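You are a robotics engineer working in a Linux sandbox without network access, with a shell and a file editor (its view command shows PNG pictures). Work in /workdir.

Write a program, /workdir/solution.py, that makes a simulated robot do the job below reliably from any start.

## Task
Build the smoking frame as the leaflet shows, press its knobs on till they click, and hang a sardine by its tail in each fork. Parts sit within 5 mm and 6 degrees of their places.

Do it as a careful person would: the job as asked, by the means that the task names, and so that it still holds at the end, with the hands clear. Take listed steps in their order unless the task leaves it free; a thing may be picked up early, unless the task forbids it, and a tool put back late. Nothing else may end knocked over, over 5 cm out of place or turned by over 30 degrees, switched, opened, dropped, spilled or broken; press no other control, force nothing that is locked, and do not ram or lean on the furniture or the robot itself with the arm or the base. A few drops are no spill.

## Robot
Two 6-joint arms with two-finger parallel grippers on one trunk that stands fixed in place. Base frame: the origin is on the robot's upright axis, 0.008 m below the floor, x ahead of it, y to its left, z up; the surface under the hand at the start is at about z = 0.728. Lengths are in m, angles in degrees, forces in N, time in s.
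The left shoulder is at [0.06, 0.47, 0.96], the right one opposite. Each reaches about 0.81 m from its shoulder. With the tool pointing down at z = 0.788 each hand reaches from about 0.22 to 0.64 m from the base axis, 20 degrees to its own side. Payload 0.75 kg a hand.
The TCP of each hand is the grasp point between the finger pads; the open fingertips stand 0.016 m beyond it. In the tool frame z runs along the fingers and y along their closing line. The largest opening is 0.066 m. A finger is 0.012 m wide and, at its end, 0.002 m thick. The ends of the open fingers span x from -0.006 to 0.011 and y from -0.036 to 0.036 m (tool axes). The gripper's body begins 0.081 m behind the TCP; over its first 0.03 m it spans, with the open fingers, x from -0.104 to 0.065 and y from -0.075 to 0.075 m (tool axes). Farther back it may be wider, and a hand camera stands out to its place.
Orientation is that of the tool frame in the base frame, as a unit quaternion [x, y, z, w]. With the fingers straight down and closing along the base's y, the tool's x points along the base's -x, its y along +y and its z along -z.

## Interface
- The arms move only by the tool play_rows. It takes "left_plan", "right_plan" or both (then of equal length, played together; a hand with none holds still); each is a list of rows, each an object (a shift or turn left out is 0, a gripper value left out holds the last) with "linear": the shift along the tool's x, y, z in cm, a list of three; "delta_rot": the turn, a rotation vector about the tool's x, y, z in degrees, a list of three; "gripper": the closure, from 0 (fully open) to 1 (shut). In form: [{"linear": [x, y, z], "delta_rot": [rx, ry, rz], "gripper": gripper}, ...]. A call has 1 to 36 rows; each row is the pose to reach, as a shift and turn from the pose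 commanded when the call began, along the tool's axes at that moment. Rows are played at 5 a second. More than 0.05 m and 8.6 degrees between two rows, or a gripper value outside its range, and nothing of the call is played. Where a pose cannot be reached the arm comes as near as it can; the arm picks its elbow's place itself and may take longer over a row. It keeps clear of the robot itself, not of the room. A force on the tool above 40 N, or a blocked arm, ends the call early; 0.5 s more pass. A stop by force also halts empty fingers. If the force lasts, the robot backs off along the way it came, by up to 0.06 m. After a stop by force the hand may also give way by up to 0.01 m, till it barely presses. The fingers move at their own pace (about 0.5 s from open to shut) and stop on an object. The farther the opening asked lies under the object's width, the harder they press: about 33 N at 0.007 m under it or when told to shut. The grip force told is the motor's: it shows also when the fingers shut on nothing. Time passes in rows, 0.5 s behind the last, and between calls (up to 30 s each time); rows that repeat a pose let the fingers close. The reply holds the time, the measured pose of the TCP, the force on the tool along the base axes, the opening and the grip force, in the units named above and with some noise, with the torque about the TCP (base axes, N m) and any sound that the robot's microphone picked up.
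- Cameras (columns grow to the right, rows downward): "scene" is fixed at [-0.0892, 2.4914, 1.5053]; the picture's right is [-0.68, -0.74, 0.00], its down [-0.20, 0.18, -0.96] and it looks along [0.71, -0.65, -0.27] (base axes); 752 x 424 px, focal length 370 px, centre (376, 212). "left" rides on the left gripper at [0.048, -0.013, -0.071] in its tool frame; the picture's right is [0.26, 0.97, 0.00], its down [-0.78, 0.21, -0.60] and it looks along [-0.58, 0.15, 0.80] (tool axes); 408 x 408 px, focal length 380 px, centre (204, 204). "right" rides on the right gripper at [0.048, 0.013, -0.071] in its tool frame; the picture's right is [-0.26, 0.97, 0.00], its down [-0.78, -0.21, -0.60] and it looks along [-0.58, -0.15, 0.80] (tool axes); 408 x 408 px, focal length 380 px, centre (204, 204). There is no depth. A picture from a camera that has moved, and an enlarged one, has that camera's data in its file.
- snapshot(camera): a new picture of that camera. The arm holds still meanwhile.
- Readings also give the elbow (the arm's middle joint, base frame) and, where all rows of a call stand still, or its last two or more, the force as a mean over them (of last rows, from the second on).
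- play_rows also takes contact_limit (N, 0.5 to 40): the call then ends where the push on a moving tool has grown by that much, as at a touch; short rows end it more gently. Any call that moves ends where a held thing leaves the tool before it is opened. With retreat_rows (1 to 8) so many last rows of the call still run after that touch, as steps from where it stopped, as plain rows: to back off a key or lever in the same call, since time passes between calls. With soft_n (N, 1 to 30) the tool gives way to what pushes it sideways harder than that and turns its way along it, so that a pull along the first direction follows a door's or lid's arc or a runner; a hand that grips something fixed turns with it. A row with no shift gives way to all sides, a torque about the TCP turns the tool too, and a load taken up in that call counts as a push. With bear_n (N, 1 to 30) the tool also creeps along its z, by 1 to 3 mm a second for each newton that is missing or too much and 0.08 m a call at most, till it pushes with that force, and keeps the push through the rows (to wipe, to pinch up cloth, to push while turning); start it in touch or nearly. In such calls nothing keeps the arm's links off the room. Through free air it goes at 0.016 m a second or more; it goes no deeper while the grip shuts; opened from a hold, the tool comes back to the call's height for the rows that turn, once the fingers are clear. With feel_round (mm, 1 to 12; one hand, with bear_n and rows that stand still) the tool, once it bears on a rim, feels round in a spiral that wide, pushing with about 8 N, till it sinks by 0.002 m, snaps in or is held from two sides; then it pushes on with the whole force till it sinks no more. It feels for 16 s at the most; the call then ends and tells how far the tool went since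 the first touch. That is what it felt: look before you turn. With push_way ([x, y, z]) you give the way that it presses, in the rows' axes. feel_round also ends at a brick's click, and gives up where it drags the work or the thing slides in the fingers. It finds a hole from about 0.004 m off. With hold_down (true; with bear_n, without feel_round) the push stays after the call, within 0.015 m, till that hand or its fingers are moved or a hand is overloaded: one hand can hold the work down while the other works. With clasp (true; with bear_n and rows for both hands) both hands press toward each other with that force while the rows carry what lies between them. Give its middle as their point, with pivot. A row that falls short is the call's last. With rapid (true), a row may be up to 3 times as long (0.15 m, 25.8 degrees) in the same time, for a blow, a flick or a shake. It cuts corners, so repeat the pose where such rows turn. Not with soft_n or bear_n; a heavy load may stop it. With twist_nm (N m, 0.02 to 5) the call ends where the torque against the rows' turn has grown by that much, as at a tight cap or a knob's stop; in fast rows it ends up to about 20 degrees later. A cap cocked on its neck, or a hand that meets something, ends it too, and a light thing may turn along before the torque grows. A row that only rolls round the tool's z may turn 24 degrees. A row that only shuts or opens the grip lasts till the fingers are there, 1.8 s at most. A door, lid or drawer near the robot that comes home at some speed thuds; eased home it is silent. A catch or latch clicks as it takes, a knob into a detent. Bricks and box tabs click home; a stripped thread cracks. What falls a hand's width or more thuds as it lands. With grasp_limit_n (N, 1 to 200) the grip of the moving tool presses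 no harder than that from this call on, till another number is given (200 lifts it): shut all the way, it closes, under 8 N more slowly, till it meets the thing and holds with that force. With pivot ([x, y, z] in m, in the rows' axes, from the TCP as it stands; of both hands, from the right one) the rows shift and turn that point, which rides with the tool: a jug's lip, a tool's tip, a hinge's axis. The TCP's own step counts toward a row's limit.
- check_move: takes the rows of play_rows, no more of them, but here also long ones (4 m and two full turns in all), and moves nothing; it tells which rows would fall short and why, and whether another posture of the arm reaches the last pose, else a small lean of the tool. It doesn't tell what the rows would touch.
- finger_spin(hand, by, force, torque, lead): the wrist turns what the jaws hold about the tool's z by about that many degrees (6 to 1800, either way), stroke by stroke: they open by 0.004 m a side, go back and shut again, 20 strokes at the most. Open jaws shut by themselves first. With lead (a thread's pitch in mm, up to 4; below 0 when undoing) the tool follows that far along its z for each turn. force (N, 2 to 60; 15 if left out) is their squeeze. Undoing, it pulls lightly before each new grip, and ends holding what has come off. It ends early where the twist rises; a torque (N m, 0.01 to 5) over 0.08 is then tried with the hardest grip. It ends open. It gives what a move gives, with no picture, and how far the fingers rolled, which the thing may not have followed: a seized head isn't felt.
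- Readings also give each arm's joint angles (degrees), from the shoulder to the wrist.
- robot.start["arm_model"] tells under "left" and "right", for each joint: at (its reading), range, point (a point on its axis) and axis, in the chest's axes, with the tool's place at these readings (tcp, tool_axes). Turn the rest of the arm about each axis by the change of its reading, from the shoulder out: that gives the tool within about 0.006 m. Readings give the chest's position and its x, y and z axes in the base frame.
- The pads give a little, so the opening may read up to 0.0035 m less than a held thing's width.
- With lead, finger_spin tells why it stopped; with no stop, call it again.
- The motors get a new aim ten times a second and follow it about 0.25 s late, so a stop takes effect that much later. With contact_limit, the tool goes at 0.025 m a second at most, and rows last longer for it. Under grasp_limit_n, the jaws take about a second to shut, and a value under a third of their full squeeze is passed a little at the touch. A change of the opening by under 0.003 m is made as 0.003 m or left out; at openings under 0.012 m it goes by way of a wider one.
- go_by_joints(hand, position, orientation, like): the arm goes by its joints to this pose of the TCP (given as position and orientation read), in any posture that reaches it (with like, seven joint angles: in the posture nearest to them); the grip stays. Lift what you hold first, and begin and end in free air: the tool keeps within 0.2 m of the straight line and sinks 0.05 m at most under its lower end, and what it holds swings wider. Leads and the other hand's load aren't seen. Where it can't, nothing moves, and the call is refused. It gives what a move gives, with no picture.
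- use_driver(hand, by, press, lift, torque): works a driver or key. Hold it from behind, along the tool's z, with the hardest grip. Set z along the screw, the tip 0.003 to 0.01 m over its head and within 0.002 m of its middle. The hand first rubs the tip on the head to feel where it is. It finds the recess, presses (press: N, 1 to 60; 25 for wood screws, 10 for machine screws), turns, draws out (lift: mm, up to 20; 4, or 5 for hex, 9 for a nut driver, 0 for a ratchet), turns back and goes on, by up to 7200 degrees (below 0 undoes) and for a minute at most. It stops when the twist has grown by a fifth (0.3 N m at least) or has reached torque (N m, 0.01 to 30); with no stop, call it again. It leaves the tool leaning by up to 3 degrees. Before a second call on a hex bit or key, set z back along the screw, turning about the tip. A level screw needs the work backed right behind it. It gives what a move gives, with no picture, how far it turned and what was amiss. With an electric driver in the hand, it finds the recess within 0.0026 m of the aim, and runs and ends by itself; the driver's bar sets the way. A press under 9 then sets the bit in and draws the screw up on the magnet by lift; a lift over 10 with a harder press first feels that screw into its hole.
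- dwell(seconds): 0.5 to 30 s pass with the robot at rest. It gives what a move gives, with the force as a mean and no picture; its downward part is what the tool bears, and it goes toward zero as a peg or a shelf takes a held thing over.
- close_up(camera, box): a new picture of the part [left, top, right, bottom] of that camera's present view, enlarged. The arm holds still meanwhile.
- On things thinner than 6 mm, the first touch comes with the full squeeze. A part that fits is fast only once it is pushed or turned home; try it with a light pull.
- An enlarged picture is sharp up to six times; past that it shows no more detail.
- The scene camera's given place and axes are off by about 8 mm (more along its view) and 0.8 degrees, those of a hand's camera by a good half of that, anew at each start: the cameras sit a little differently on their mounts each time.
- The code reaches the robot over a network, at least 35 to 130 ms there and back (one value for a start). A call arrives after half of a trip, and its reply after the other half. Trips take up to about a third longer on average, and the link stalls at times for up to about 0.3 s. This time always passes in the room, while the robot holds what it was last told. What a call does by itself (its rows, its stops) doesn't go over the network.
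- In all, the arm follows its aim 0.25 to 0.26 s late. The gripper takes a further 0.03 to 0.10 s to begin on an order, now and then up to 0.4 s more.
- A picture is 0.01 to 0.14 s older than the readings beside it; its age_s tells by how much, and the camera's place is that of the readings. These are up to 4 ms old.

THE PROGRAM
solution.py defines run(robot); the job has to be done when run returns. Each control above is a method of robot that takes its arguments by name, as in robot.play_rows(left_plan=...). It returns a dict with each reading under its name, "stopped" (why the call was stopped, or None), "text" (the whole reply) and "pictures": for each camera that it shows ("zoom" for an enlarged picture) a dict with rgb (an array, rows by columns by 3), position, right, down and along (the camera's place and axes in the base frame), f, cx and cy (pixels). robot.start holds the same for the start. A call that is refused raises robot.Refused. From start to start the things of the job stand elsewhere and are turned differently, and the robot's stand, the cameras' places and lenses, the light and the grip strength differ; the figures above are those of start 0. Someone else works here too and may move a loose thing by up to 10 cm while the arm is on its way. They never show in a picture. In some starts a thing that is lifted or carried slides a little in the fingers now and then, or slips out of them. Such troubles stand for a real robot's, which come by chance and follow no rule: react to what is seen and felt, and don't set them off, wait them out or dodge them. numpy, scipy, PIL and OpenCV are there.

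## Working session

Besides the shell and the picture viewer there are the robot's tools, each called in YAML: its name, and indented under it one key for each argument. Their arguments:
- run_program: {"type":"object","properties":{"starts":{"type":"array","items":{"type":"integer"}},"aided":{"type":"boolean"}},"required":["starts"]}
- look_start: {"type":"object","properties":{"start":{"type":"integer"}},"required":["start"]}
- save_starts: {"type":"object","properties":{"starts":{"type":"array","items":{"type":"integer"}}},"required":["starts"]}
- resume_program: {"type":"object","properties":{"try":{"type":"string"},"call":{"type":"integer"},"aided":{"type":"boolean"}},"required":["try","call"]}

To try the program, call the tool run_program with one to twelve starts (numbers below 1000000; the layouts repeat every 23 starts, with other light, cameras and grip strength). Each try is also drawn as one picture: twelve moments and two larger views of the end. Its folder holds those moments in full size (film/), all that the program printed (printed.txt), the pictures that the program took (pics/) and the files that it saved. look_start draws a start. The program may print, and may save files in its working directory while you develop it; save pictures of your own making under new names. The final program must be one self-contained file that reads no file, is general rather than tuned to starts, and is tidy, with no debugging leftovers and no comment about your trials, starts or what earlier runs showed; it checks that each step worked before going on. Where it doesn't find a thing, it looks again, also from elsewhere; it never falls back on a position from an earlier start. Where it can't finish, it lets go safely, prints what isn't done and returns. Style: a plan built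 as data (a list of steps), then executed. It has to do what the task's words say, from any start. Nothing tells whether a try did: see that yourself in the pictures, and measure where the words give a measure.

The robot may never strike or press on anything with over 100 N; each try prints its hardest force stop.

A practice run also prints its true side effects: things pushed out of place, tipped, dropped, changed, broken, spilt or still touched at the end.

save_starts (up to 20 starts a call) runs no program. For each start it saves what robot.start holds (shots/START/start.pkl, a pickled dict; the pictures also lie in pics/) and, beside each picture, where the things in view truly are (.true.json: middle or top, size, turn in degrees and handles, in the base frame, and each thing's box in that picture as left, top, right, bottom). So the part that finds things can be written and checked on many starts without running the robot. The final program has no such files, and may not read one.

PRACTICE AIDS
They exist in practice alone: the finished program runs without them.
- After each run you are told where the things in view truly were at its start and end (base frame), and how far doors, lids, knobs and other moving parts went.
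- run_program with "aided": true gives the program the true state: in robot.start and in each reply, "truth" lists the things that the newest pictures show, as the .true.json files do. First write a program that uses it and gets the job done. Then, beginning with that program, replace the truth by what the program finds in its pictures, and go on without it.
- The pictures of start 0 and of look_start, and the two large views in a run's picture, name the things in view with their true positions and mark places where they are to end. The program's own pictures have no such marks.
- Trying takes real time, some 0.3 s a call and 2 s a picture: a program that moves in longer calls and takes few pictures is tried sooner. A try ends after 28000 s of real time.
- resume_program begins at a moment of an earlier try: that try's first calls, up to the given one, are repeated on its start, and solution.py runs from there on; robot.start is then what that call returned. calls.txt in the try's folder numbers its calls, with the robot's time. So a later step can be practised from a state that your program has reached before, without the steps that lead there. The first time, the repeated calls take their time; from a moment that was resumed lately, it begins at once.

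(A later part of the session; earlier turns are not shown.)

```bash
cd /workdir && cat src/h_steps.py && cat exp/state.py && cat exp/t55.py
```

```text
# ---------------------------------------------------------------------------
# The steps of the job: where each thing goes, by which ways, and what is looked at
# ---------------------------------------------------------------------------

class Way:
    """A thing's poses, measured from its place.

    The entry leads to the three poses of the core: the thing is looked at in the first, aimed finely
    in the second, and is in its place in the third. The close eases it into the pose in which it is let go.
    """

    def __init__(self, core, cost=0.0, entry=(), close=()):
        self.entry, self.core, self.close, self.cost = entry, core, close, cost
        self.path = [*entry, *core, *close]


def hanging_ways(hanging):
    """A sardine's ways into a fork: from the fork's side, or tail first through the frame and back."""
    ways = []
    for turn, yaw in itertools.product(SARDINE.turns, both_ways(0, 12)):
        def poses(*points):
            return [offset(y=y, z=z) @ spin(EZ, yaw) @ spin(EX, pitch) @ hanging @ turn for y, z, pitch in points]
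        close = poses((0, 3.5, 0), (0, 0.5, 0))
        ways.append(Way(poses((-51, 6, 0), (-42, 6, 0), (-4, 3.5, 0)), (yaw / 12) ** 2, close=close))
        ways += [Way(poses((-51, 6, pitch), (-42, 6, pitch), (-8, 4, pitch / 2)), (yaw / 12) ** 2 + pitch / 25,
                     poses((110, -10, pitch), (70, z, pitch), (y, z, pitch)), close)
                 for y, z, pitch in ((-37, -37, 22), (-30, -34, 34), (-23, -31, 44))]
    return ways


class Step:
    """One thing brought to its place, x millimetres along the frame."""

    action = "bring"
    kind = None
    tip = (0, 0, 0)               # the thing's point that has to meet its place
    slack = (0.8, 0.8, 1.8)       # how finely that point is aimed, mm
    twist_slack = (0.7, 0.7, 5)   # and the thing's turn, degrees
    upright = np.eye(4)           # its pose in its place
    play = (2, 2, 3, 2, 2, 0)     # how far it is likely to settle from that, mm and degrees
    allowed = (3.5, 3.5, 3.5, 4, 4, 4)   # and how far it may
    slip = (3, 1.5, 2, 1.5, 3, 1.5)      # how far it is likely to be off in the hand
    rises = (10, 45)              # how steeply the other hand looks down on it, degrees
    ways = []

    def __init__(self, frame, x=0):
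        self.frame, self.x = frame, x
        self.thing, self.watcher, self.done, self.tries = None, None, False, 0

    def __str__(self):
        return f"the {self.kind.name} at {self.x:+.0f} mm along the frame"

    def mates(self):
        """The parts that the thing goes into or onto."""
        return [self.frame.base] + self.frame.parts(TROUGH)

    def sight_place(self, measure):
        """Measure the place and tie the pictures' cameras to it."""
        self.frame.sight(measure, [self.frame.base], self.place(), (2.5, 2.5, 2, 0, 0, 0.2))

    def seat(self, thing):
        """The pose that the thing has in its place, turned as nearly as it is now."""
        return min((self.place() @ self.upright @ turn for turn in self.kind.turns), key=lambda T: gap(T, thing.pose)[1])


class StandPost(Step):
    kind = POST
    ways = [Way([offset(z=z) @ turn for z in (46, 33, 3)]) for turn in SPINS]

    def place(self):
        return self.frame.base.pose @ offset(self.x, SOCKET_Y, PLATE_TOP)

    def spots(self, post):
        return [self.frame.base.around(self.x, SOCKET_Y, SOCKET_TOP, 55), post.around(0, 0, COLLAR, 50)]


class LayTrough(Step):
    kind = TROUGH
    slack, twist_slack, rises = (1.2, 1.2, 2), (1.5, 1.0, 0.8), (30, 70)
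    play, allowed = (2, 2, 2, 3, 1.5, 1.5), (4.2, 4.2, 2.6, 4, 1.8, 4)
    ways = [Way([offset(y=25 * np.sign(tilt), z=z) @ spin(EX, -tilt) @ offset(y=-25 * np.sign(tilt)) @ turn
                 for z in (32, 9, 1.5)], abs(tilt) / 6) for turn in SPINS[::9] for tilt in both_ways(0, 6, 12, 18, 24)]

    def place(self):
        return self.frame.base.pose @ offset(self.x, SEAT_Y, PLATE_TOP)

    def spots(self, trough):
        return [trough.around(x, 0, 12, 70) for x in (-60, 60)]


class LayBar(Step):
    kind = BAR
    twist_slack, rises = (1.0, 0.45, 0.3), (20, 60)
    play, allowed = (1, 1, 3, 3, 0.8, 0.3), (3.5, 3.5, 3.5, 10, 1.2, 1.2)
    ways = [Way([offset(z=z) for z in (40, 29, 3)])]

    def mates(self):
        return self.frame.parts(POST)

    def place(self):
        a, b = (self.frame.part(POST, x) for x in both_ways(SOCKET_X))
        a, b = (post.point(0, 0, POST_LENGTH) - EZ * (POST_LENGTH - COLLAR) * MM for post in (a, b))
        return flat_pose(*(a + b) / 2, math.atan2(*(b - a)[1::-1]))

    def spots(self, bar):
        return [post.around(0, 0, POST_LENGTH, 50) for post in self.mates()]

    def sight_place(self, measure):
        for post in self.mates():
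            measure(post, post.pose, (0.7, 0.7, 1.5, 0.8, 0.8, 0)).anchor(post.pose)


class SetKnob(Step):
    kind = KNOB
    rises = (0, 30)
    upright = offset(z=3)
    play, allowed = (1, 1, 3, 3, 3, 0), (3.5, 3.5, 8, 10, 10, 4)
    ways = [Way([offset(z=z) @ turn for z in (30, 20, 7)]) for turn in SPINS]

    def mates(self):
        return [self.frame.part(POST, self.x), self.frame.part(BAR)]

    def place(self):
        return self.frame.part(POST, self.x).pose @ offset(z=COLLAR + BAR_HEIGHT)

    def spots(self, knob):
        return [self.frame.part(POST, self.x).around(0, 0, POST_LENGTH, 55)]

    def sight_place(self, measure):
        self.frame.sight(measure, self.mates(), self.place(), (2, 2, 1.5, 0.3, 0.3, 0.3))
        with contextlib.suppress(Lost):
            measure(self.frame.part(POST, self.x), self.place(), (0.5, 0.5, 0.3, 0.1, 0.1, 0))


class PressKnob(Step):
    action = "press"
    force = None   # at which it clicked

    def __str__(self):
        return f"the press on the knob at {self.x:+.0f} mm along the frame"


class HangSardine(Step):
    kind = SARDINE
    tip = (NECK, 0, 0)
    slack, twist_slack, rises = (1, 2, 1.5), (3, 3, 4), (18, 55)
    upright = pose(rotation=axes_zy(EY, EX)) @ offset(-NECK)
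    play, allowed = (1.5, 6, 2, 3, 3, 8), (6, 31, 7, 20, 20, 45)
    slip = (3, 1.5, 2, 6, 4, 5)
    ways = hanging_ways(upright)

    def mates(self):
        return self.frame.parts(BAR)

    def place(self):
        return self.frame.part(BAR).pose @ offset(self.x, -15, 1)

    def spots(self, sardine):
        fork = self.frame.part(BAR).around(self.x, -30, 5, 60)
        return [np.vstack([sardine.around(NECK + 8, 0, 0, 60), fork]), sardine.around(-65, 0, 0, 65)]

    def sight_place(self, measure):
        self.frame.sight(measure, self.mates(), self.place(), (2, 2.5, 1.5, 1.5, 0.3, 0.4))


class Review(Step):
    action = "review"

    def __str__(self):
        return "the last look at the sardines"


PLAN = ([(StandPost, x) for x in both_ways(SOCKET_X)]
        + [(LayTrough, x) for x in both_ways(SEAT_X)]
        + [(LayBar, 0)]
        + [(SetKnob, x) for x in both_ways(SOCKET_X)]
        + [(PressKnob, x) for x in both_ways(SOCKET_X)]
        + [(HangSardine, x) for x in sorted(FORKS, key=abs, reverse=True)]
        + [(Review, 0)])


class Frame:
    """The smoking frame, as far as it is built."""

    def __init__(self):
        self.base = None
        self.steps = [step(self, x) for step, x in PLAN]

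    def open_steps(self):
        return [step for step in self.steps if not step.done]

    def reopen(self, *sorts):
        for step in self.steps:
            step.done = step.done and not isinstance(step, sorts)

    def whole(self):
        return [self.base] + [step.thing for step in self.steps if step.thing]

    def group(self, parts):
        """Some parts as one rigid thing, in the base's frame."""
        group = Thing(copy.copy(BASE), self.base.pose)
        group.kind.shape, group.members = Shape(), parts
        for part in parts:
            group.kind.shape.add(part.kind.shape, inv(group.pose) @ part.pose)
        return group

    def move(self, where, parts):
        """Take note that these parts have moved as the base would by going there."""
        change = where @ inv(self.base.pose)
        for part in parts:
            part.pose = change @ part.pose

    def sight(self, measure, parts, about, sigma):
        """Measure the frame, or its swaying top, by some parts, and tie the pictures' cameras to them."""
        try:
            fit = measure(self.group(parts), about, sigma)
        except Lost:
            raise Lost(self.base) from None
        where = between(self.base.pose, fit.pose, 0.5 if norm(fit.x[:3]) < 5 * MM else 1)
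        self.move(where, [part for part in self.whole() if self.base in parts or part.kind not in (BASE, TROUGH)])
        fit.anchor(where)

    def parts(self, kind):
        return [step.thing for step in self.steps if step.kind is kind and step.thing]

    def part(self, kind, x=0):
        return next(step.thing for step in self.steps if step.kind is kind and step.x == x)
import os; os.environ['OMP_NUM_THREADS']='1';os.environ['OPENBLAS_NUM_THREADS']='1'
import sys; sys.path.insert(0,'/workdir')
from off import *
exec(open('/workdir/exp/truthlib.py').read())
KN={k.name:k for k in NAMES.values()}
def job(run,call=10**9):
    log,pics=load(run);J=Job(Fake(log,pics));R=J.room
    S=[e['kw'] for e in log if e['name']=='note' and 'state' in e['kw'] and e['n']<=call][-1]
    R.things=[Thing(KN[n],T) for n,T,g in S['state']];R.mat,R.unknown,R.table=S['mat'],S['unknown'],S['table']
    for t,(n,T,g) in zip(R.things,S['state']): t.grip=g and Grip(*g)
    for s,k in zip(J.frame.steps,S['steps']):
        if k is not None: s.thing=R.things[k];s.done=True
    J.frame.base=R.all(BASE)[0]
    for s in J.frame.steps:
        if s.thing:
            x=apply(inv(J.frame.base.pose),s.thing.middle)[0]/MM;o=min([o for o in J.frame.steps if o.kind is s.kind],key=lambda o:abs(o.x-x));s.x,o.x=o.x,s.x
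    for a in R.arms:
        d=dict(S['arms'][a.side]);a.learn(d.pop('errors'));h=d.pop('held');a.__dict__.update(d);a.held=None if h is None else R.things[h]
    return J
def say(c):
    if not c: return None
    T=c.thing.pose@c.grip.tool
    return f'{c.arm.side} {c.thing.kind.name} cost {c.cost:.1f} at {(c.grip.tool[:3,3]/MM).round()} skew {math.degrees(math.atan(-c.grip.tool[0,1]/(c.grip.tool[1,1]+1e-9))):.0f} lean/roll {(np.arcsin(T[2,:2])/DEG).round()} q {(c.pick.postures[1]/DEG).round()}'+(f' n {len(c.pick.way)}' if isinstance(c.pick.way,list) else '')
exec(open('/workdir/exp/state.py').read())
for a in sys.argv[1:]:
    r,_,n=a.partition(':');J=job(r,int(n or 10**9));t0=time.time()
    for t in J.room.all(SARDINE):
        if t not in J.frame.whole(): print(a,t.pose[:3,3].round(3),round(yaw_of(t.pose)/DEG),say(J.planner.draw_nearer([t])),round(time.time()-t0,1))
```

```bash
cd /workdir && cat src/j_work.py
```

```text
# ---------------------------------------------------------------------------
# Doing the steps
# ---------------------------------------------------------------------------

class Job:
    TRIES = 14
    LOOKS = (0.5, 0), (0.44, 0.3), (0.36, 0.8)   # for each look, the score that counts as seen and how much wider it is

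    def __init__(self, robot):
        self.eyes = Finder(robot)
        self.room = self.eyes.room
        self.planner = Planner(self.room)
        self.frame = Frame()
        self.lost = []
        self.errand, self.fumbles = None, 0   # the choice by which the held thing was taken, and how often it was offered up

    def reach(self, choice):
        """Bring the fingers to a thing, after a last look at it; returns the tool's pose there."""
        arm, thing, grip = choice.arm, choice.thing, choice.grip
        self.eyes.park(self.room.other(arm))
        self.eyes.travel(arm, choice.pick.postures[0])
        built_in = thing in self.frame.whole()
        fit = self.eyes.measure([arm.snapshot()], thing, pose((thing.pose @ grip.tool)[:3, 3]), (3, 3, 0.7, 0, 0, 1.5), keep=built_in)
        if norm(fit.x[:3]) > (10 if built_in else 7) * MM:
            raise Lost(thing) if built_in or fit.score < 0.6 else Trouble("it lies elsewhere")
        tool = fit.pose @ grip.tool
        arm.way_out = [tool @ BACK_OFF]
        arm.line(tool @ offset(z=-20), grip=grip.opening)
        arm.settle(tool @ offset(z=-20), frame=tool[:3, :3])
        arm.line(tool, step=0.005)
        arm.settle(tool, (1.5, 1, 1), (1.5, 1.5, 1.5), frame=tool[:3, :3], tries=2)
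        return tool

    def gather(self, arm, sardine, grip, tool):
        """Narrow the fingers on a sardine by stages, while their tips come down to where it lies."""
        _, _, z, radius = self.room.hand_balls(tool, grip.width).T
        sink = (z - radius).min() - (sardine.point(grip.tool[0, 3] / MM, 0, 0)[2] - 11 * MM)
        for stage, width in enumerate(np.linspace(grip.opening, grip.width + 5 * MM, 5)[1:], 1):
            arm.line(shifted(tool, -sink * stage / 4 * EZ), grip=width, free=False, grasp_limit_n=SARDINE.squeeze)

    def slide(self, choice, parts):
        """Draw some joined parts over the table."""
        arm, grip = choice.arm, choice.grip
        print('  slide', arm.side, choice.thing.kind.name, round(choice.cost, 1), (grip.tool[:3, 3] / MM).round(), np.arcsin(grip.tool[2, :2]) / DEG, (choice.pick.postures[1] / DEG).round(), 'call', self.eyes.robot.n)  # DEBUG
        tool = self.reach(choice)
        if choice.thing.kind is SARDINE:
            self.gather(arm, choice.thing, grip, tool)
        self.lost.append(parts[0])
        arm.shut(choice.thing.kind.squeeze)
        before = arm.tool
        if arm.width > 0.4 * grip.width - MM:
            arm.haul([before @ T for T in choice.pick.way])
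        change = flat_pose(*arm.tool[:2, 3], 0, yaw_of(arm.tool @ inv(before))) @ flat_pose(*-before[:2, 3], 0, 0)
        for part in parts:
            part.pose = change @ part.pose
        print('  slid', parts[0].pose[:3, 3], yaw_of(parts[0].pose) / DEG)  # DEBUG
        arm.way_out = [arm.tool @ BACK_OFF]
        arm.open(grip.opening)
        arm.withdraw()

    def take(self, choice):
        """Grip a thing and lift it."""
        arm, thing = choice.arm, choice.thing
        tool = self.reach(choice)
        arm.held, thing.grip, self.errand, self.fumbles = thing, choice.grip, choice, 0
        arm.shut(thing.kind.squeeze)
        arm.check_hold()
        arm.line(*lifted(tool))
        arm.way_out = []

    def awkward(self, steps, choice):
        """Whether the frame should stand elsewhere for these steps, while it can still be slid."""
        if steps[0].kind is POST:
            return abs(self.frame.base.pose[0, 0]) > 0.45
        if steps[0].kind is BAR:
            return not choice or choice.cost > 6
        return not self.frame.parts(SARDINE) and not all(any(cost < 5 for cost, _, _ in self.planner.puts(step)) for step in steps)

    def fetch(self, step):
        """Take up a thing for the step or, where the hands don't reach, slide it or the frame nearer."""
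        planner, frame = self.planner, self.frame
        steps = [other for other in frame.steps if other.kind is step.kind and not other.thing]
        things = [thing for thing in self.room.all(step.kind) if thing not in frame.whole()]
        if not things:
            self.eyes.complete()
            raise Missing(f"no {step.kind.name} was at hand")
        pairs = planner.match(steps, things)
        handiest, _, choice = next((pair for pair in pairs if pair[2]), pairs[0])
        step.x, handiest.x = handiest.x, step.x
        if self.awkward(steps, choice) and (drag := planner.bring_round(frame)):
            self.slide(drag, frame.whole())
            return
        if not choice or choice.put.cost > 4 + step.tries:
            choice = planner.roundabout(step, [thing for _, thing, _ in pairs], choice.put.cost - 2 if choice else math.inf) or choice
        if choice:
            self.take(choice)
        elif drag := planner.draw_nearer(things):
            self.slide(drag, [drag.thing])
        elif not frame.parts(SARDINE) and (drag := planner.bring_round(frame)):
            self.slide(drag, frame.whole())
        else:
            raise Trouble("no hand can bring it")

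    def compare(self, watcher, step, thing, expected, sigma):
        """Measure a thing against its place; expected() tells its likely pose and the frame of sigma."""
        used = []
        for least, widening in self.LOOKS:
            spots = [spot + widening * (spot - spot.mean(0)) for spot in step.spots(thing)]
            pictures = self.eyes.photograph(watcher, [thing] + step.mates(), spots, step.rises, used)
            measure = functools.partial(self.eyes.measure, pictures, least=least)
            used += pictures
            try:
                step.sight_place(measure)
                thing.pose, frame = expected()
                return measure(thing, frame, sigma)
            except Lost as lost:
                missing = lost.thing
        raise Lost(missing)

    def observe(self, arm, step):
        """Let the other hand's camera find how the held thing stands to its place."""
        arm.check_hold()
        thing = arm.held
        thing.pose = arm.tool @ inv(thing.grip.tool)
        self.compare(self.room.other(arm), step, thing, lambda: (thing.pose, arm.tool @ offset(z=10)), step.slip)
        thing.grip = thing.grip._replace(tool=inv(thing.pose) @ arm.tool)

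    @staticmethod
    def feel_toward(arm, start, end):
        """Go on in short stages; False if something stands in the way."""
        stages = math.ceil(gap(start, end)[0] / 0.011)
        for k in range(stages):
            goal = between(start, end, (k + 1) / stages)
            arm.line(goal, step=0.0025, free=False)
            lag = (goal - arm.tool)[:3, 3] @ unit((end - start)[:3, 3])
            print('   lag', round(lag / MM, 1), ((goal - arm.tool)[:3, 3] / MM).round(1), arm.force)  # DEBUG
            if lag > 5 * MM:
                return False
        return True

    def put(self, arm, step, option):
        """Bring the held thing into its place."""
        thing, way = arm.held, option.way

        def tools(poses):
            return [step.place() @ T @ thing.grip.tool for T in poses]

        self.eyes.travel(arm, option.postures[0])
        arm.bound_for = option.postures
        self.observe(arm, step)
        if np.any(vec(*gap(arm.tool, tools(way.path)[0])) > (15 * MM, 10 * DEG)):
            raise Trouble("it has shifted in the hand")
        entry = tools(way.entry)
        if entry:
            for tool in entry + tools(way.core)[:1]:
                arm.line(tool)
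                arm.way_out.insert(0, tool)
            self.observe(arm, step)
        for _ in range(4):
            hover, gate, end = tools(way.core)
            distance, angle = gap(arm.tool, hover)
            print('  hover off', round(distance / MM, 1), round(angle / DEG, 1))  # DEBUG
            if distance < 8 * MM and angle < 6 * DEG:
                arm.way_out = [gate, hover] + entry[::-1]
                arm.line(hover, gate, step=0.004)
                arm.settle(gate, step.slack, step.twist_slack, apply(inv(thing.grip.tool), vec(*step.tip) * MM), step.place()[:3, :3])
                if self.feel_toward(arm, gate, end):
                    self.observe(arm, step)
                    miss = norm(thing.point(*step.tip) - apply(step.place() @ way.core[-1], vec(*step.tip) * MM))
                    print('  end off', round(miss / MM, 1), vec(*gap(arm.tool, tools(way.core)[-1])) / (MM, DEG))  # DEBUG
                    if miss < 6 * MM:
                        break
                arm.line(gate, free=False)
            arm.line(hover)
            arm.way_out = entry[::-1]
            self.observe(arm, step)
        else:
            raise Trouble("it does not go in")
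        if way.close:
            arm.line(*tools(way.close), step=0.003, turn=2 * DEG, free=False)

    def let_go(self, arm):
        thing = arm.held
        thing.pose = arm.tool @ inv(thing.grip.tool)
        arm.open(thing.grip.opening)
        arm.held, arm.bound_for, arm.way_out = None, [], [arm.tool @ BACK_OFF]
        arm.withdraw()

    def set_down(self, arm, option):
        """Lay the held thing on the mat."""
        tool = option.way @ arm.held.grip.tool
        self.eyes.travel(arm, option.postures[-1])
        arm.way_out = lifted(tool)
        arm.line(lifted(tool)[0], shifted(tool, 11 * MM * EZ))
        self.feel_toward(arm, shifted(tool, 11 * MM * EZ), shifted(tool, MM * EZ))
        self.let_go(arm)

    def confirm(self, step):
        """Look whether a thing that was let go sits in its place."""
        thing = step.thing

        def expected():
            seat = step.seat(thing)
            return seat, pose(apply(seat, vec(*step.tip) * MM), step.place()[:3, :3])
        try:
            miss = self.compare(step.watcher, step, thing, expected, step.play).x[:6] / np.repeat((MM, DEG), 3)
        except Lost as lost:
            step.thing = None if lost.thing is thing else thing
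            raise
        print('  sits', miss.round(1))  # DEBUG
        if np.any(np.abs(miss) > step.allowed):
            step.thing = None
            raise Trouble("it sits askew")
        step.done = True

    def attempt(self, step):
        """Take up a thing for the step and put it in its place or, if that hand can't, hand it over."""
        if not self.room.holder():
            self.fetch(step)
        arm = self.room.holder()
        if not arm:
            return
        thing = arm.held
        self.eyes.park(self.room.other(arm))
        option = self.errand.put and self.planner.putting(arm, step)(thing.grip)
        print('  put', step.x, arm.side, option and (round(option.cost, 1), (option.postures[-2] / DEG).round()), 'call', self.eyes.robot.n)  # DEBUG
        self.fumbles += 1
        if option and self.fumbles % 3:
            self.put(arm, step, option)
            step.thing, step.watcher = thing, self.room.other(arm)
            self.let_go(arm)
            self.frame.reopen(Review)
        else:
            relay = self.planner.relay(step, [self.errand._replace(grip=thing.grip)])
            self.set_down(arm, relay[1] if relay else self.errand.pick)

    def bring(self, step):
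        if not step.thing:
            self.attempt(step)
        if step.thing:
            self.confirm(step)

    def press(self, step):
        """Press a knob on with the fingertips till it clicks; one that has clicked before may still be fast."""
        choice = self.planner.pressing(self.frame.part(KNOB, step.x))
        arm, point = choice.arm, apply(inv(choice.grip.tool), (KNOB_HEIGHT + 6) * MM * EZ)
        print('  press', arm.side, round(choice.cost, 1), (choice.pick.postures[1] / DEG).round())  # DEBUG
        above = self.reach(choice)
        arm.way_out.insert(0, above)
        touching = shifted(above, -8 * MM * EZ)
        arm.line(touching, step=0.003, free=False)
        step.force = arm.press(touching, point, step.force + 9 if step.force else 60) or step.force
        arm.withdraw()
        if not step.force:
            raise Trouble("it did not click")
        step.done = True

    def review(self, step):
        """Have each sardine looked at once more, since hanging one may upset another."""
        self.frame.reopen(HangSardine)
        step.done = True

    def recover(self):
        """Draw the hands back into free air, and find again what has moved or fallen."""
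        for arm in self.room.arms:
            arm.bound_for = []
            if arm.held and not arm.holds():
                self.lost.append(arm.held)
                self.let_go(arm)
            arm.withdraw()
        while self.lost:
            thing = self.lost[0]
            if thing in self.frame.whole():
                group = self.frame.group([self.frame.base] + self.frame.parts(TROUGH))
                group.members = self.frame.whole()
                self.eyes.relocate(group)
                self.frame.move(group.pose, group.members)
            elif not any(arm.held is thing for arm in self.room.arms):
                self.eyes.relocate(thing)
            self.lost = [other for other in self.lost if other is not thing]

    def build(self):
        self.frame.base = self.eyes.survey()
        while self.frame.open_steps():
            step = self.frame.open_steps()[0]
            if step.tries >= self.TRIES:
                raise Trouble(f"{step} keeps failing")
            self.planner.whim = 0.7 * max(step.tries - 1, 0)
            step.tries += 1
            print(step, 'try', step.tries, 'call', self.eyes.robot.n)  # DEBUG
            try:
                self.recover()
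                getattr(self, step.action)(step)
            except Trouble as trouble:
                print(f"{step}: {trouble}")
                step.tries += self.TRIES // 3 * isinstance(trouble, Missing)
                if isinstance(trouble, Lost):
                    self.lost.append(trouble.thing.members[0])
            if step.done:
                step.tries = 0
            if not self.room.holder() and any([arm.hear("pop") for arm in self.room.arms]):
                print("A knob has come loose")
                self.frame.reopen(SetKnob, PressKnob)

    def clear_hands(self):
        """Put back what is still held, and take both hands away."""
        for arm in sorted(self.room.arms, key=lambda arm: bool(arm.held)):
            with contextlib.suppress(Trouble):
                arm.withdraw()
                if arm.held:
                    self.set_down(arm, self.errand.pick)
            with contextlib.suppress(Trouble):
                self.eyes.park(arm)


def run(robot):
    job = Job(robot)
    try:
        job.build()
    except Trouble as trouble:
        print(f"Giving up: {trouble}")
    job.clear_hands()
    for step in job.frame.open_steps():
        print(f"Not done: {step}")
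```

```bash
cd /workdir && cat src/e_room.py && sed -n '/^def sardine_grips/,$p' src/c_parts.py
```

```text
# ---------------------------------------------------------------------------
# The room: what the arms have to keep clear of, and ways through it
# ---------------------------------------------------------------------------

def gripper_balls():
    """Balls (x, y, z, radius, share of the opening) that cover the gripper in the tool's frame."""
    balls = []
    for side in (1, -1):
        for xs, y, z, r in (((-1, 3, 7.4), 0.8, 15, 1.1), ((-1.5, 7), 2.5, 10, 2.1), ((-3, 7), 4.8, 2, 3.5),
                            ((-6, 8), 7.8, -9, 5.5), ((-9, 8), 12.5, -25, 8.5), ((-15, 12), 16, -42, 11),
                            ((-19, 0, 18), 18, -58, 12), ((-10, 8), 18, -76, 13)):
            balls += [(x, side * y, z, r, side * 500) for x in xs]
    balls += [(x, y, -100, 20, 0) for x in (-15, 12) for y in (-58, -29, 0, 29, 58)]
    balls += [(-84, y, z, 22, 0) for y in (-8, 8) for z in (-105, -130)]
    balls += [(-50, 0, -135, 25, 0), (0, 0, -140, 38, 0), (0, 0, -195, 42, 0), (54, -13, -80, 15, 0), (54, 13, -80, 15, 0)]
    return np.array(balls, float) * MM


def block(T, low, high):
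    """An obstacle: a box given by two corners (mm) in the frame T."""
    low, high = vec(*low) * MM, vec(*high) * MM
    return inv(T @ pose((low + high) / 2)), np.abs(high - low) / 2


def distances(blocks, points):
    """How far each point is from the nearest of the blocks; below zero inside one."""
    frames, halves = blocks
    x, y, z = (np.abs(frames[:, k, :3] @ points.T + frames[:, k, 3:]) - halves[:, k, None] for k in range(3))
    outside = np.maximum(x, 0) ** 2 + np.maximum(y, 0) ** 2 + np.maximum(z, 0) ** 2
    return np.sqrt(outside.min(0)) + np.minimum(np.maximum(np.maximum(x, y), z).min(0), 0)


def bundle(blocks):
    return [np.array(part) for part in zip(*blocks)]


class Room:
    GRIPPER = gripper_balls()
    TRUNK_FRONT, TRUNK_TOP = 0.18, 0.833
    TRUNK = [block(pose((TRUNK_FRONT, 0, TRUNK_TOP)), (-580, -620, -58), (0, 620, 0)),
             block(np.eye(4), (-300, -90, 833), (-90, 90, 1600))]
    CLUTTER = 0.03   # a thing of this height may lie anywhere

    def __init__(self, arms):
        self.arms = arms
        self.table = 0.722
        self.things, self.mat = [], None
        self.unknown = self.unseen(-2000, 2000)
        self.rng = np.random.default_rng(0)

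    def unseen(self, right, left, near=0):
        """Obstacles that stand for an unknown part of the table (mm): low things in front and tall ones behind."""
        return [block(pose(self.table * EZ), (max(x, near), right, 0), (2000, left, height)) for x, height in ((0, 80), (590, 280))]

    def all(self, kind):
        return [thing for thing in self.things if thing.kind is kind]

    def other(self, arm):
        return next(a for a in self.arms if a is not arm)

    def holder(self):
        return next((arm for arm in self.arms if arm.held), None)

    def hand_balls(self, tool, width):
        centres = self.GRIPPER[:, :3] + np.outer(self.GRIPPER[:, 4], EY) * width
        return np.column_stack([apply(tool, centres), self.GRIPPER[:, 3]])

    def balls(self, arm, q, width, load=None):
        tool, points, _ = arm.kin.chain(q)
        links = np.vstack([np.linspace(points[1], points[2], 7)[2:], np.linspace(points[2], points[3], 9)[1:]])
        balls = [self.hand_balls(tool, width), np.column_stack([links, np.full(len(links), 0.042)])]
        if load is not None:
            balls.append(np.column_stack([apply(tool, load[:, :3]), load[:, 3]]))
        return np.vstack(balls)

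    def blocks(self, without):
        return bundle(self.TRUNK + self.unknown + [b for t in self.things if t not in without for b in t.blocks()])

    def gauge(self, arm=None, without=(), floor=0.0):
        """A function that tells how much room each of some balls has; with an arm, the other arm counts."""
        blocks = self.blocks(without)
        if arm is not None:
            other = self.other(arm)
            rival = np.vstack([self.balls(other, q, other.width) for q in [other.q] + other.bound_for])

        def room(balls):
            distance = np.minimum(distances(blocks, balls[:, :3]), balls[:, 2] - self.table - floor)
            if arm is not None:
                distance = np.minimum(distance, (cdist(balls[:, :3], rival[:, :3]) - rival[:, 3]).min(1) - 0.02)
            return distance - balls[:, 3]
        return room


class Route:
    """The search for postures that lead an arm, with what it holds, through free air to a goal."""

    MARGIN = 0.03
    BACKMOST = -45 * DEG                  # how far a shoulder may lean back
    STRAIGHTEST = 40 * DEG                # how far an elbow may stretch
    SWING = vec(1, 1, 1, 0.5, 0.5, 0.4)   # how much each joint moves the hand

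    def __init__(self, room, arm, goal):
        self.room, self.arm, self.rng = room, arm, room.rng
        self.gauge = room.gauge(arm, [arm.held], Room.CLUTTER)
        self.load = arm.held.load() if arm.held else np.zeros((0, 4))
        self.start, self.goal = arm.q, goal
        self.ends = [(q, self.clearance(q) - 2 * MM) for q in (self.start, goal)]

    def clearance(self, q):
        balls = self.room.balls(self.arm, q, self.arm.width if self.arm.held else Arm.OPEN, self.load)
        links, load = np.split(balls[len(Room.GRIPPER):], [len(balls) - len(Room.GRIPPER) - len(self.load)])
        return min(self.gauge(balls).min(), cdist(links[:, :3], load[:, :3]).min(initial=1) - 0.05)

    def free(self, a, b):
        """Whether the way between two postures has room; near a tight end, it only has to lead out."""
        steps = np.linspace(b, a, 2 + int(np.abs((b - a) * self.SWING).max() / DEG))
        return all(self.clearance(q) >= min([self.MARGIN] + [has + 0.04 * np.abs(q - end).max() for end, has in self.ends])
                   for q in [b, *self.rng.permutation(steps[1:])])

    def allows(self, q):
        return (q is not None and self.arm.kin.slack(q) > 5 * DEG and abs(q[4]) > 15 * DEG
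                and q[1] > self.BACKMOST and q[2] > self.STRAIGHTEST)

    def escapes(self, q):
        """Postures above and behind this one."""
        T, kin = self.arm.kin.forward(q), self.arm.kin
        inward = unit((kin.shoulder - T[:3, 3]) * (1, 1, 0))
        return [kin.nearest(shifted(T, by * way), q) for by in (0.05, 0.1, 0.2) for way in (EZ, EZ + inward, -T[:3, 2])]

    def find(self):
        """Grow a tree of ways from each end till two meet; None if they don't."""
        if self.free(self.start, self.goal):
            return [self.goal]
        trees = [[self.start]], [[self.goal]]
        first = [q for pair in zip(self.escapes(self.start), self.escapes(self.goal)) for q in pair]
        for k in range(2500):
            tree, facing = trees[k % 2], trees[1 - k % 2]
            q = first[k] if k < len(first) else (
                tree[self.rng.integers(len(tree))][-1] + self.rng.normal(size=6) * self.rng.uniform(2, 20) * DEG / self.SWING)
            if not self.allows(q):
                continue
            near, far = (min(ways, key=lambda way: norm((way[-1] - q) * self.SWING)) for ways in (tree, facing))
            if self.free(near[-1], q):
                tree.append(near + [q])
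                if self.free(far[-1], q):
                    way = near + [q] + far[::-1]
                    return self.shortened(way[::-1] if k % 2 else way)
                if len(tree) > 150:
                    break
        return None

    def shortened(self, way):
        if len(way) == 1:
            return []
        k = next(k for k in range(len(way) - 1, 0, -1) if k == 1 or self.free(way[0], way[k]))
        return [way[k]] + self.shortened(way[k:])
def sardine_grips():
    return [grip for way in (EZ, -EZ) for x, cost in ((-20, 0), (-35, 0.5), (0, 1))
            for grip in grips((x, 0, 0), way, EY, 2 * np.interp(x, *zip(*GIRTH)), 5.5,
                              both_ways(0, 10, 20, 30, 42, 52), room=7, cost=cost)]


def base_handles():
    """A socket, or the rim of a seat."""
    return ([grip for x, T in itertools.product(both_ways(SOCKET_X), SPINS[:9])
             for grip in grips((x, SOCKET_Y, 27), -EZ, T[:3, 1], 22, 8, both_ways(0, 20, 35, 50))]
            + [grip for x, y in itertools.product(both_ways(40, 80, 120, 150), both_ways(30.3))
               for grip in grips((x, SEAT_Y + y, 14), -EZ, EY, 1, 3, both_ways(30, 48), cost=2)])


def post_handles():
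    """Just above the socket."""
    return [grip for T in SPINS for grip in grips((0, 0, 50), -T[:3, 0], T[:3, 1], 12, 7, (-30, -42), room=8)]


def trough_handles():
    """Across an end, or by an end's wall."""
    return [grip for side in (1, -1) for grip in grips((side * 68, 0, 18), -EZ, EY, 54, 6, both_ways(30, 42, 52))
            + grips((side * 79.4, 0, 21), -EZ, EX, 1.2, 6, both_ways(20, 32, 42))]


def sardine_handles():
    """By the head or the tail's root, with the lower fingertip at several heights.

    A hand that comes from askew behind that end turns the fish into line as it shuts.
    """
    found = []
    for end, skew, roll in itertools.product((-72, 48), both_ways(0, 25, 42, 52), both_ways(0, 6, 12)):
        x, T = end * (1 - abs(skew) / 200), spin(EZ, skew) @ spin(EX, roll)
        leans = np.sign(end) * (vec(30, 42, 50) if skew else vec(-20, 0, 15, 30, 42, 50))
        for grip in grips((x, 0, -4.5), -T[:3, 2], T[:3, 1], 2 * np.interp(x, *zip(*GIRTH)), 2, leans,
                          room=6 + abs(skew) / 2.5, cost=(roll / 10) ** 2 + (skew / 40) ** 4 + (end < 0)):
            lowest = apply(grip.tool, np.array(list(itertools.product((-2, 8), both_ways(grip.opening / 2 / MM + 1), [16]))) * MM)[:, 2].min()
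            found += [grip._replace(tool=shifted(grip.tool, (z * MM - lowest) * EZ), cost=grip.cost + k ** 2)
                      for k, z in enumerate((-7, -2.5, 2))]
    return found


def knob_presses():
    """The shut fingers with their lowest corner a little above the head."""
    return [Grip(offset(z=KNOB_HEIGHT + 6) @ T @ spin(EY, 180 + lean) @ offset(5 * np.sign(lean) - 3.1, 0, -16), 0, 0, (lean / 35) ** 2)
            for T in SPINS for lean in both_ways(0, 15, 30, 45, 58)]


def beads(a, b, radius):
    """Balls along a line."""
    return [(*p, radius) for p in np.linspace(a, b, 2 + int(norm(vec(*a) - b) / max(1.5 * radius, 12)))]


class Kind:
    """Boxes cover a thing as an obstacle and balls as a load; squeeze is the grip it bears (N).

    Rests are the poses in which it lies on a flat top, and sway is how far it may be turned out of
    them (degrees). Turns leave it as it was. Handles are grips by which it is drawn over the table.
    """

    def __init__(self, name, shape, boxes, balls=(), grips=(), squeeze=200,
                 rests=(np.eye(4),), sway=(0.5, 0.5, 3), turns=(np.eye(4),), handles=()):
        self.name, self.shape, self.boxes, self.grips, self.squeeze = name, shape, boxes, grips, squeeze
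        self.rests, self.sway, self.turns, self.handles = rests, sway, turns, handles
        self.balls = np.array(balls, float).reshape(-1, 4) * MM


BASE = Kind("base", base_shape(),
            [((-210, -55, 0), (210, 55, PLATE_TOP))]
            + [((x - 11, SOCKET_Y - 11, 0), (x + 11, SOCKET_Y + 11, SOCKET_TOP)) for x in both_ways(SOCKET_X)],
            [(x, y, PLATE_TOP, 0) for x in (-210, 210) for y in (-55, 55)] + [(0, 0, PLATE_TOP, 0)]
            + [(x, SOCKET_Y, SOCKET_TOP - 11, 11) for x in both_ways(SOCKET_X)], handles=base_handles())
POST = Kind("post", post_shape(),
            [((-6, -6, 0), (6, 6, POST_LENGTH)), ((-10, -10, COLLAR - 4), (10, 10, COLLAR))],
            beads((0, 0, 6), (0, 0, POST_LENGTH - 6), 6) + [(0, 0, COLLAR - 2, 10)], post_grips(),
            rests=[offset(-POST_LENGTH / 2, 0, 8) @ spin(EY, 90)], sway=(2, 2, 0), turns=SPINS, handles=post_handles())
TROUGH = Kind("trough", trough_shape(), [((-80, -27, 0), (80, 27, TROUGH_HEIGHT))],
              beads((-69, -16, 12), (69, -16, 12), 13) + beads((-69, 16, 12), (69, 16, 12), 13), trough_grips(),
              sway=(2, 1, 3), turns=SPINS[::9], handles=trough_handles())
BAR = Kind("fork bar", bar_shape(),
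           [((-202, -12, 0), (202, 12, BAR_HEIGHT))] + [((x - 14, -56, 2), (x + 14, 0, 11)) for x in FORKS],
           beads((-194, 0, 5), (194, 0, 5), 8) + [(x + d, -50, 8, 6) for x in FORKS for d in (-10, 10)], bar_grips(),
           sway=(5, 1, 2))
KNOB = Kind("knob", knob_shape(), [((-14, -14, 0), (14, 14, KNOB_HEIGHT))],
            [(0, 0, 12, 14), (0, 0, 20, 15)], knob_grips(),
            rests=[np.eye(4), offset(-15, 0, 12) @ spin(EY, 84.6), offset(z=KNOB_HEIGHT) @ spin(EY, 180)],
            sway=(3, 1, 0), turns=SPINS)
SARDINE = Kind("sardine", sardine_shape(),
               [((-94, -18, -9), (20, 18, 9)), ((20, -14, -7), (70, 14, 7)), ((70, -18, -2), (94, 18, 2))],
               [(x, y, 0, 9) for x in range(-60, 21, 20) for y in (-8, 8)] + [(-82, 0, 0, 9), (40, 0, 0, 8)]
               + [(NECK, 0, 0, 4), (91, -15, 0, 3), (91, 15, 0, 3)], sardine_grips(), squeeze=6.5,
               rests=[offset(z=9.4)], sway=(16, 4, 3), turns=FLANKS, handles=sardine_handles())
CRADLE = Kind("cradle", slab_shape(80, 22, 4),
              [((-80, -22, 0), (80, 22, 4))] + [((x - 8, -15, 0), (x + 8, 15, 18)) for x in (-66, 66)],
              [(x, y, 2, 2) for x in range(-70, 71, 20) for y in (-15, 15)])
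REST = Kind("bar rest", Shape(), [((-124, -8, 0), (124, 8, 5))] + [((x - 9, -18, 0), (x + 9, 18, 14)) for x in (-115, 115)])
BOARD = Kind("board", slab_shape(102.5, 97.5, 10), [((-103, -98, 0), (103, 98, 10))],
             [(x, y, 5, 5) for x in both_ways(0, 45, 90) for y in both_ways(0, 43, 86)])
LEAFLET = Kind("leaflet", Shape(), [((-215, -100, 0), (215, 100, 270))])

HAND = hand_shape()
FINGERS = {side: finger_shape(side) for side in (1, -1)}
FINGER_INSIDE = [(6.8, 0.3, 14.5), (-1, 0, 14.5), (3, 0, 14.5), (-4.5, 1.2, 4), (-10, 2.7, -11), (10, 4.5, 6), (13, 11.5, -9)]
FINGER_OUTSIDE = [(7.5, -1, 18), (-2.8, -1, 17), (3, -1, 17.5), (-7.8, 0.5, 4), (-13.3, 2, -11), (12, 7.5, 6), (15, 14.5, -9)]


class Thing:
    def __init__(self, kind, where):
        self.kind, self.pose = kind, where
        self.grip, self.members = None, [self]

    def blocks(self):
        return [block(self.pose, low, high) for low, high in self.kind.boxes]

    def balls(self, where=None):
        balls = self.kind.balls
        return np.column_stack([apply(self.pose if where is None else where, balls[:, :3]), balls[:, 3]])

    def load(self):
        return self.balls(inv(self.grip.tool))

    def around(self, x, y, z, radius):
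        """Points that span a ball about one of the thing's points, in millimetres."""
        return self.point(x, y, z) + np.vstack([np.eye(3), -np.eye(3)]) * radius * MM

    def extent(self, margin=15):
        """Points that span the whole thing."""
        corners = np.array(self.kind.boxes, float).reshape(-1, 3)
        return apply(self.pose, np.array(list(itertools.product(*zip(corners.min(0) - margin, corners.max(0) + margin)))) * MM)

    def covers(self, point):
        """Whether a point lies over the thing's first box."""
        low, high = vec(*self.kind.boxes[0])[:, :2] * MM
        local = apply(inv(self.pose), point)[:2]
        return np.all((low < local) & (local < high))

    def point(self, x, y, z):
        return apply(self.pose, vec(x, y, z) * MM)

    @property
    def middle(self):
        return self.balls()[:, :3].mean(0)
```

```bash
cd /workdir && exp/o.sh 027_start11 2>/dev/null | cut -c1-200 | head -60; sed -n '/^def grips/,/^def sardine_grips/p' src/c_parts.py
```

```text
== 027_start11
[0.5 0.5 1.1 0.4 0.7 0.5 0.8 0.6 0.2 1.2 0.4 1.1 0.7 0.5 0.3 0.9 0.9 0.5 0.8 1.1 0.6 1.3 0.8 0.9] [0.4581 0.0321 0.7161] -89.19249059724771
 sweep 19 113
the post at -190 try 1 call 113
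 fit 115 post [-0.2 -2.5 0.4 -0. 0. -0.1] 0.8
 shut 11.0
 put 190.0 right ((0.2), ([ 27., 44., 120., -25., -75., 7.])) call 119
 fit 129 anchor [ 1.9 2.8 -3.3 0. 0. 0.2] 0.78
 fit 129 post [ 1.7 -2.1 -1.2 -0. -0.9 0. ] 0.67
 hover off 4.0 0.4
 lag -0.8 [0.6 0.2 0.8] [-1.9 -2.2 0.8]
 lag -0.9 [ 0.5 -0. 0.9] [-2. -1.6 1.7]
 lag 0.1 [ 0.6 0.2 -0.1] [-1.6 -0.7 1. ]
 fit 141 anchor [-0.1 0.4 -1.6 0. 0. 0.3] 0.78
 fit 141 post [ 1.3 0. 0.2 -0. -0. -0.1] 0.8
 end off 0.4 [0.8396 0.3518]
 fit 148 anchor [-1.4 -2.1 2.1 -0. 0. -0.3] 0.72
 fit 148 post [ 0.3 0.1 0.3 -0.2 0.1 0. ] 0.8
 sits [ 0.3 0.1 0.3 -0.2 0.1 0. ]
the post at -190 try 1 call 148
the post at -190: no hand can bring it
the post at -190 try 2 call 148
the post at -190: no hand can bring it
the post at -190 try 3 call 148
the post at -190: no hand can bring it
the post at -190 try 4 call 148
the post at -190: no hand can bring it
the post at -190 try 5 call 148
the post at -190: no hand can bring it
the post at -190 try 6 call 148
the post at -190: no hand can bring it
the post at -190 try 7 call 148
the post at -190: no hand can bring it
the post at -190 try 8 call 148
the post at -190: no hand can bring it
the post at -190 try 9 call 148
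the post at -190: no hand can bring it
the post at -190 try 10 call 148
the post at -190: no hand can bring it
the post at -190 try 11 call 148
the post at -190: no hand can bring it
the post at -190 try 12 call 148
the post at -190: no hand can bring it
the post at -190 try 13 call 148
the post at -190: no hand can bring it
the post at -190 try 14 call 148
the post at -190: no hand can bring it
Giving up: the post at -190 keeps failing
END 154 cpu 104
Not done: the post at -190
Not done: the trough at -86
Not done: the trough at +86
Not done: the fork bar at +0
Not done: the knob at -190
Not done: the knob at +190
Not done: the press on the knob at -190
Not done: the press on the knob at +190
Not done: the sardine at -145
Not done: the sardine at +145
Not done: the sardine at -87
def grips(point, way, across, width, depth, leans, room=10, cost=0.0):
    """Grips on a point from a way that leans about the closing line; the tips pass it by depth."""
    return [Grip(pose(vec(*point) * MM, axes_zy(rot(across * lean * DEG) @ way, across * flip))
                 @ pose(vec(-2.5, 0, depth - 16) * MM),
                 width * MM, min(width + 2 * room, 66) * MM, cost + (lean / 45) ** 2)
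            for lean in leans for flip in (1, -1)]


def both_ways(*values):
    return sorted({sign * value for value in values for sign in (1, -1)})


def post_grips():
    return [grip for T in SPINS for z, cost in ((120, 0), (145, 1), (90, 1.5))
            for grip in grips((0, 0, z), -T[:3, 0], T[:3, 1], 12, 7, both_ways(0, 15, 30, 42), room=7, cost=cost)]


def knob_grips():
    return [grip for T in SPINS[:9] for z, leans in ((24, (0, 15, 30, 40, 50, 70, 90)), (19, (125,)))
            for grip in grips((0, 0, z), -EZ, T[:3, 1], 28, 10, both_ways(*leans), room=8)]


def trough_grips():
    return [grip for x in both_ways(0, 20, 40)
            for grip in grips((x, 0, 18), -EZ, EY, 54, 6, both_ways(0, 15, 30, 40, 48), cost=(x / 20) ** 2)]


def bar_grips():
    """Across the bar's middle, or across the two prongs of a fork next to it."""
    found = grips((0, 0, 4), -EZ, EY, 16, 5, both_ways(0, 15, 30, 40), room=7)
    for x, (y, z) in itertools.product(FORKS[2:4], ((-19, 5.6), (-33, 7.1))):
        found += grips((x, y, z), -EZ, EX, 18.4, 6, both_ways(0, 15, 30, 42, 54), room=6, cost=(y / 20) ** 2)
    return found


def sardine_grips():
```

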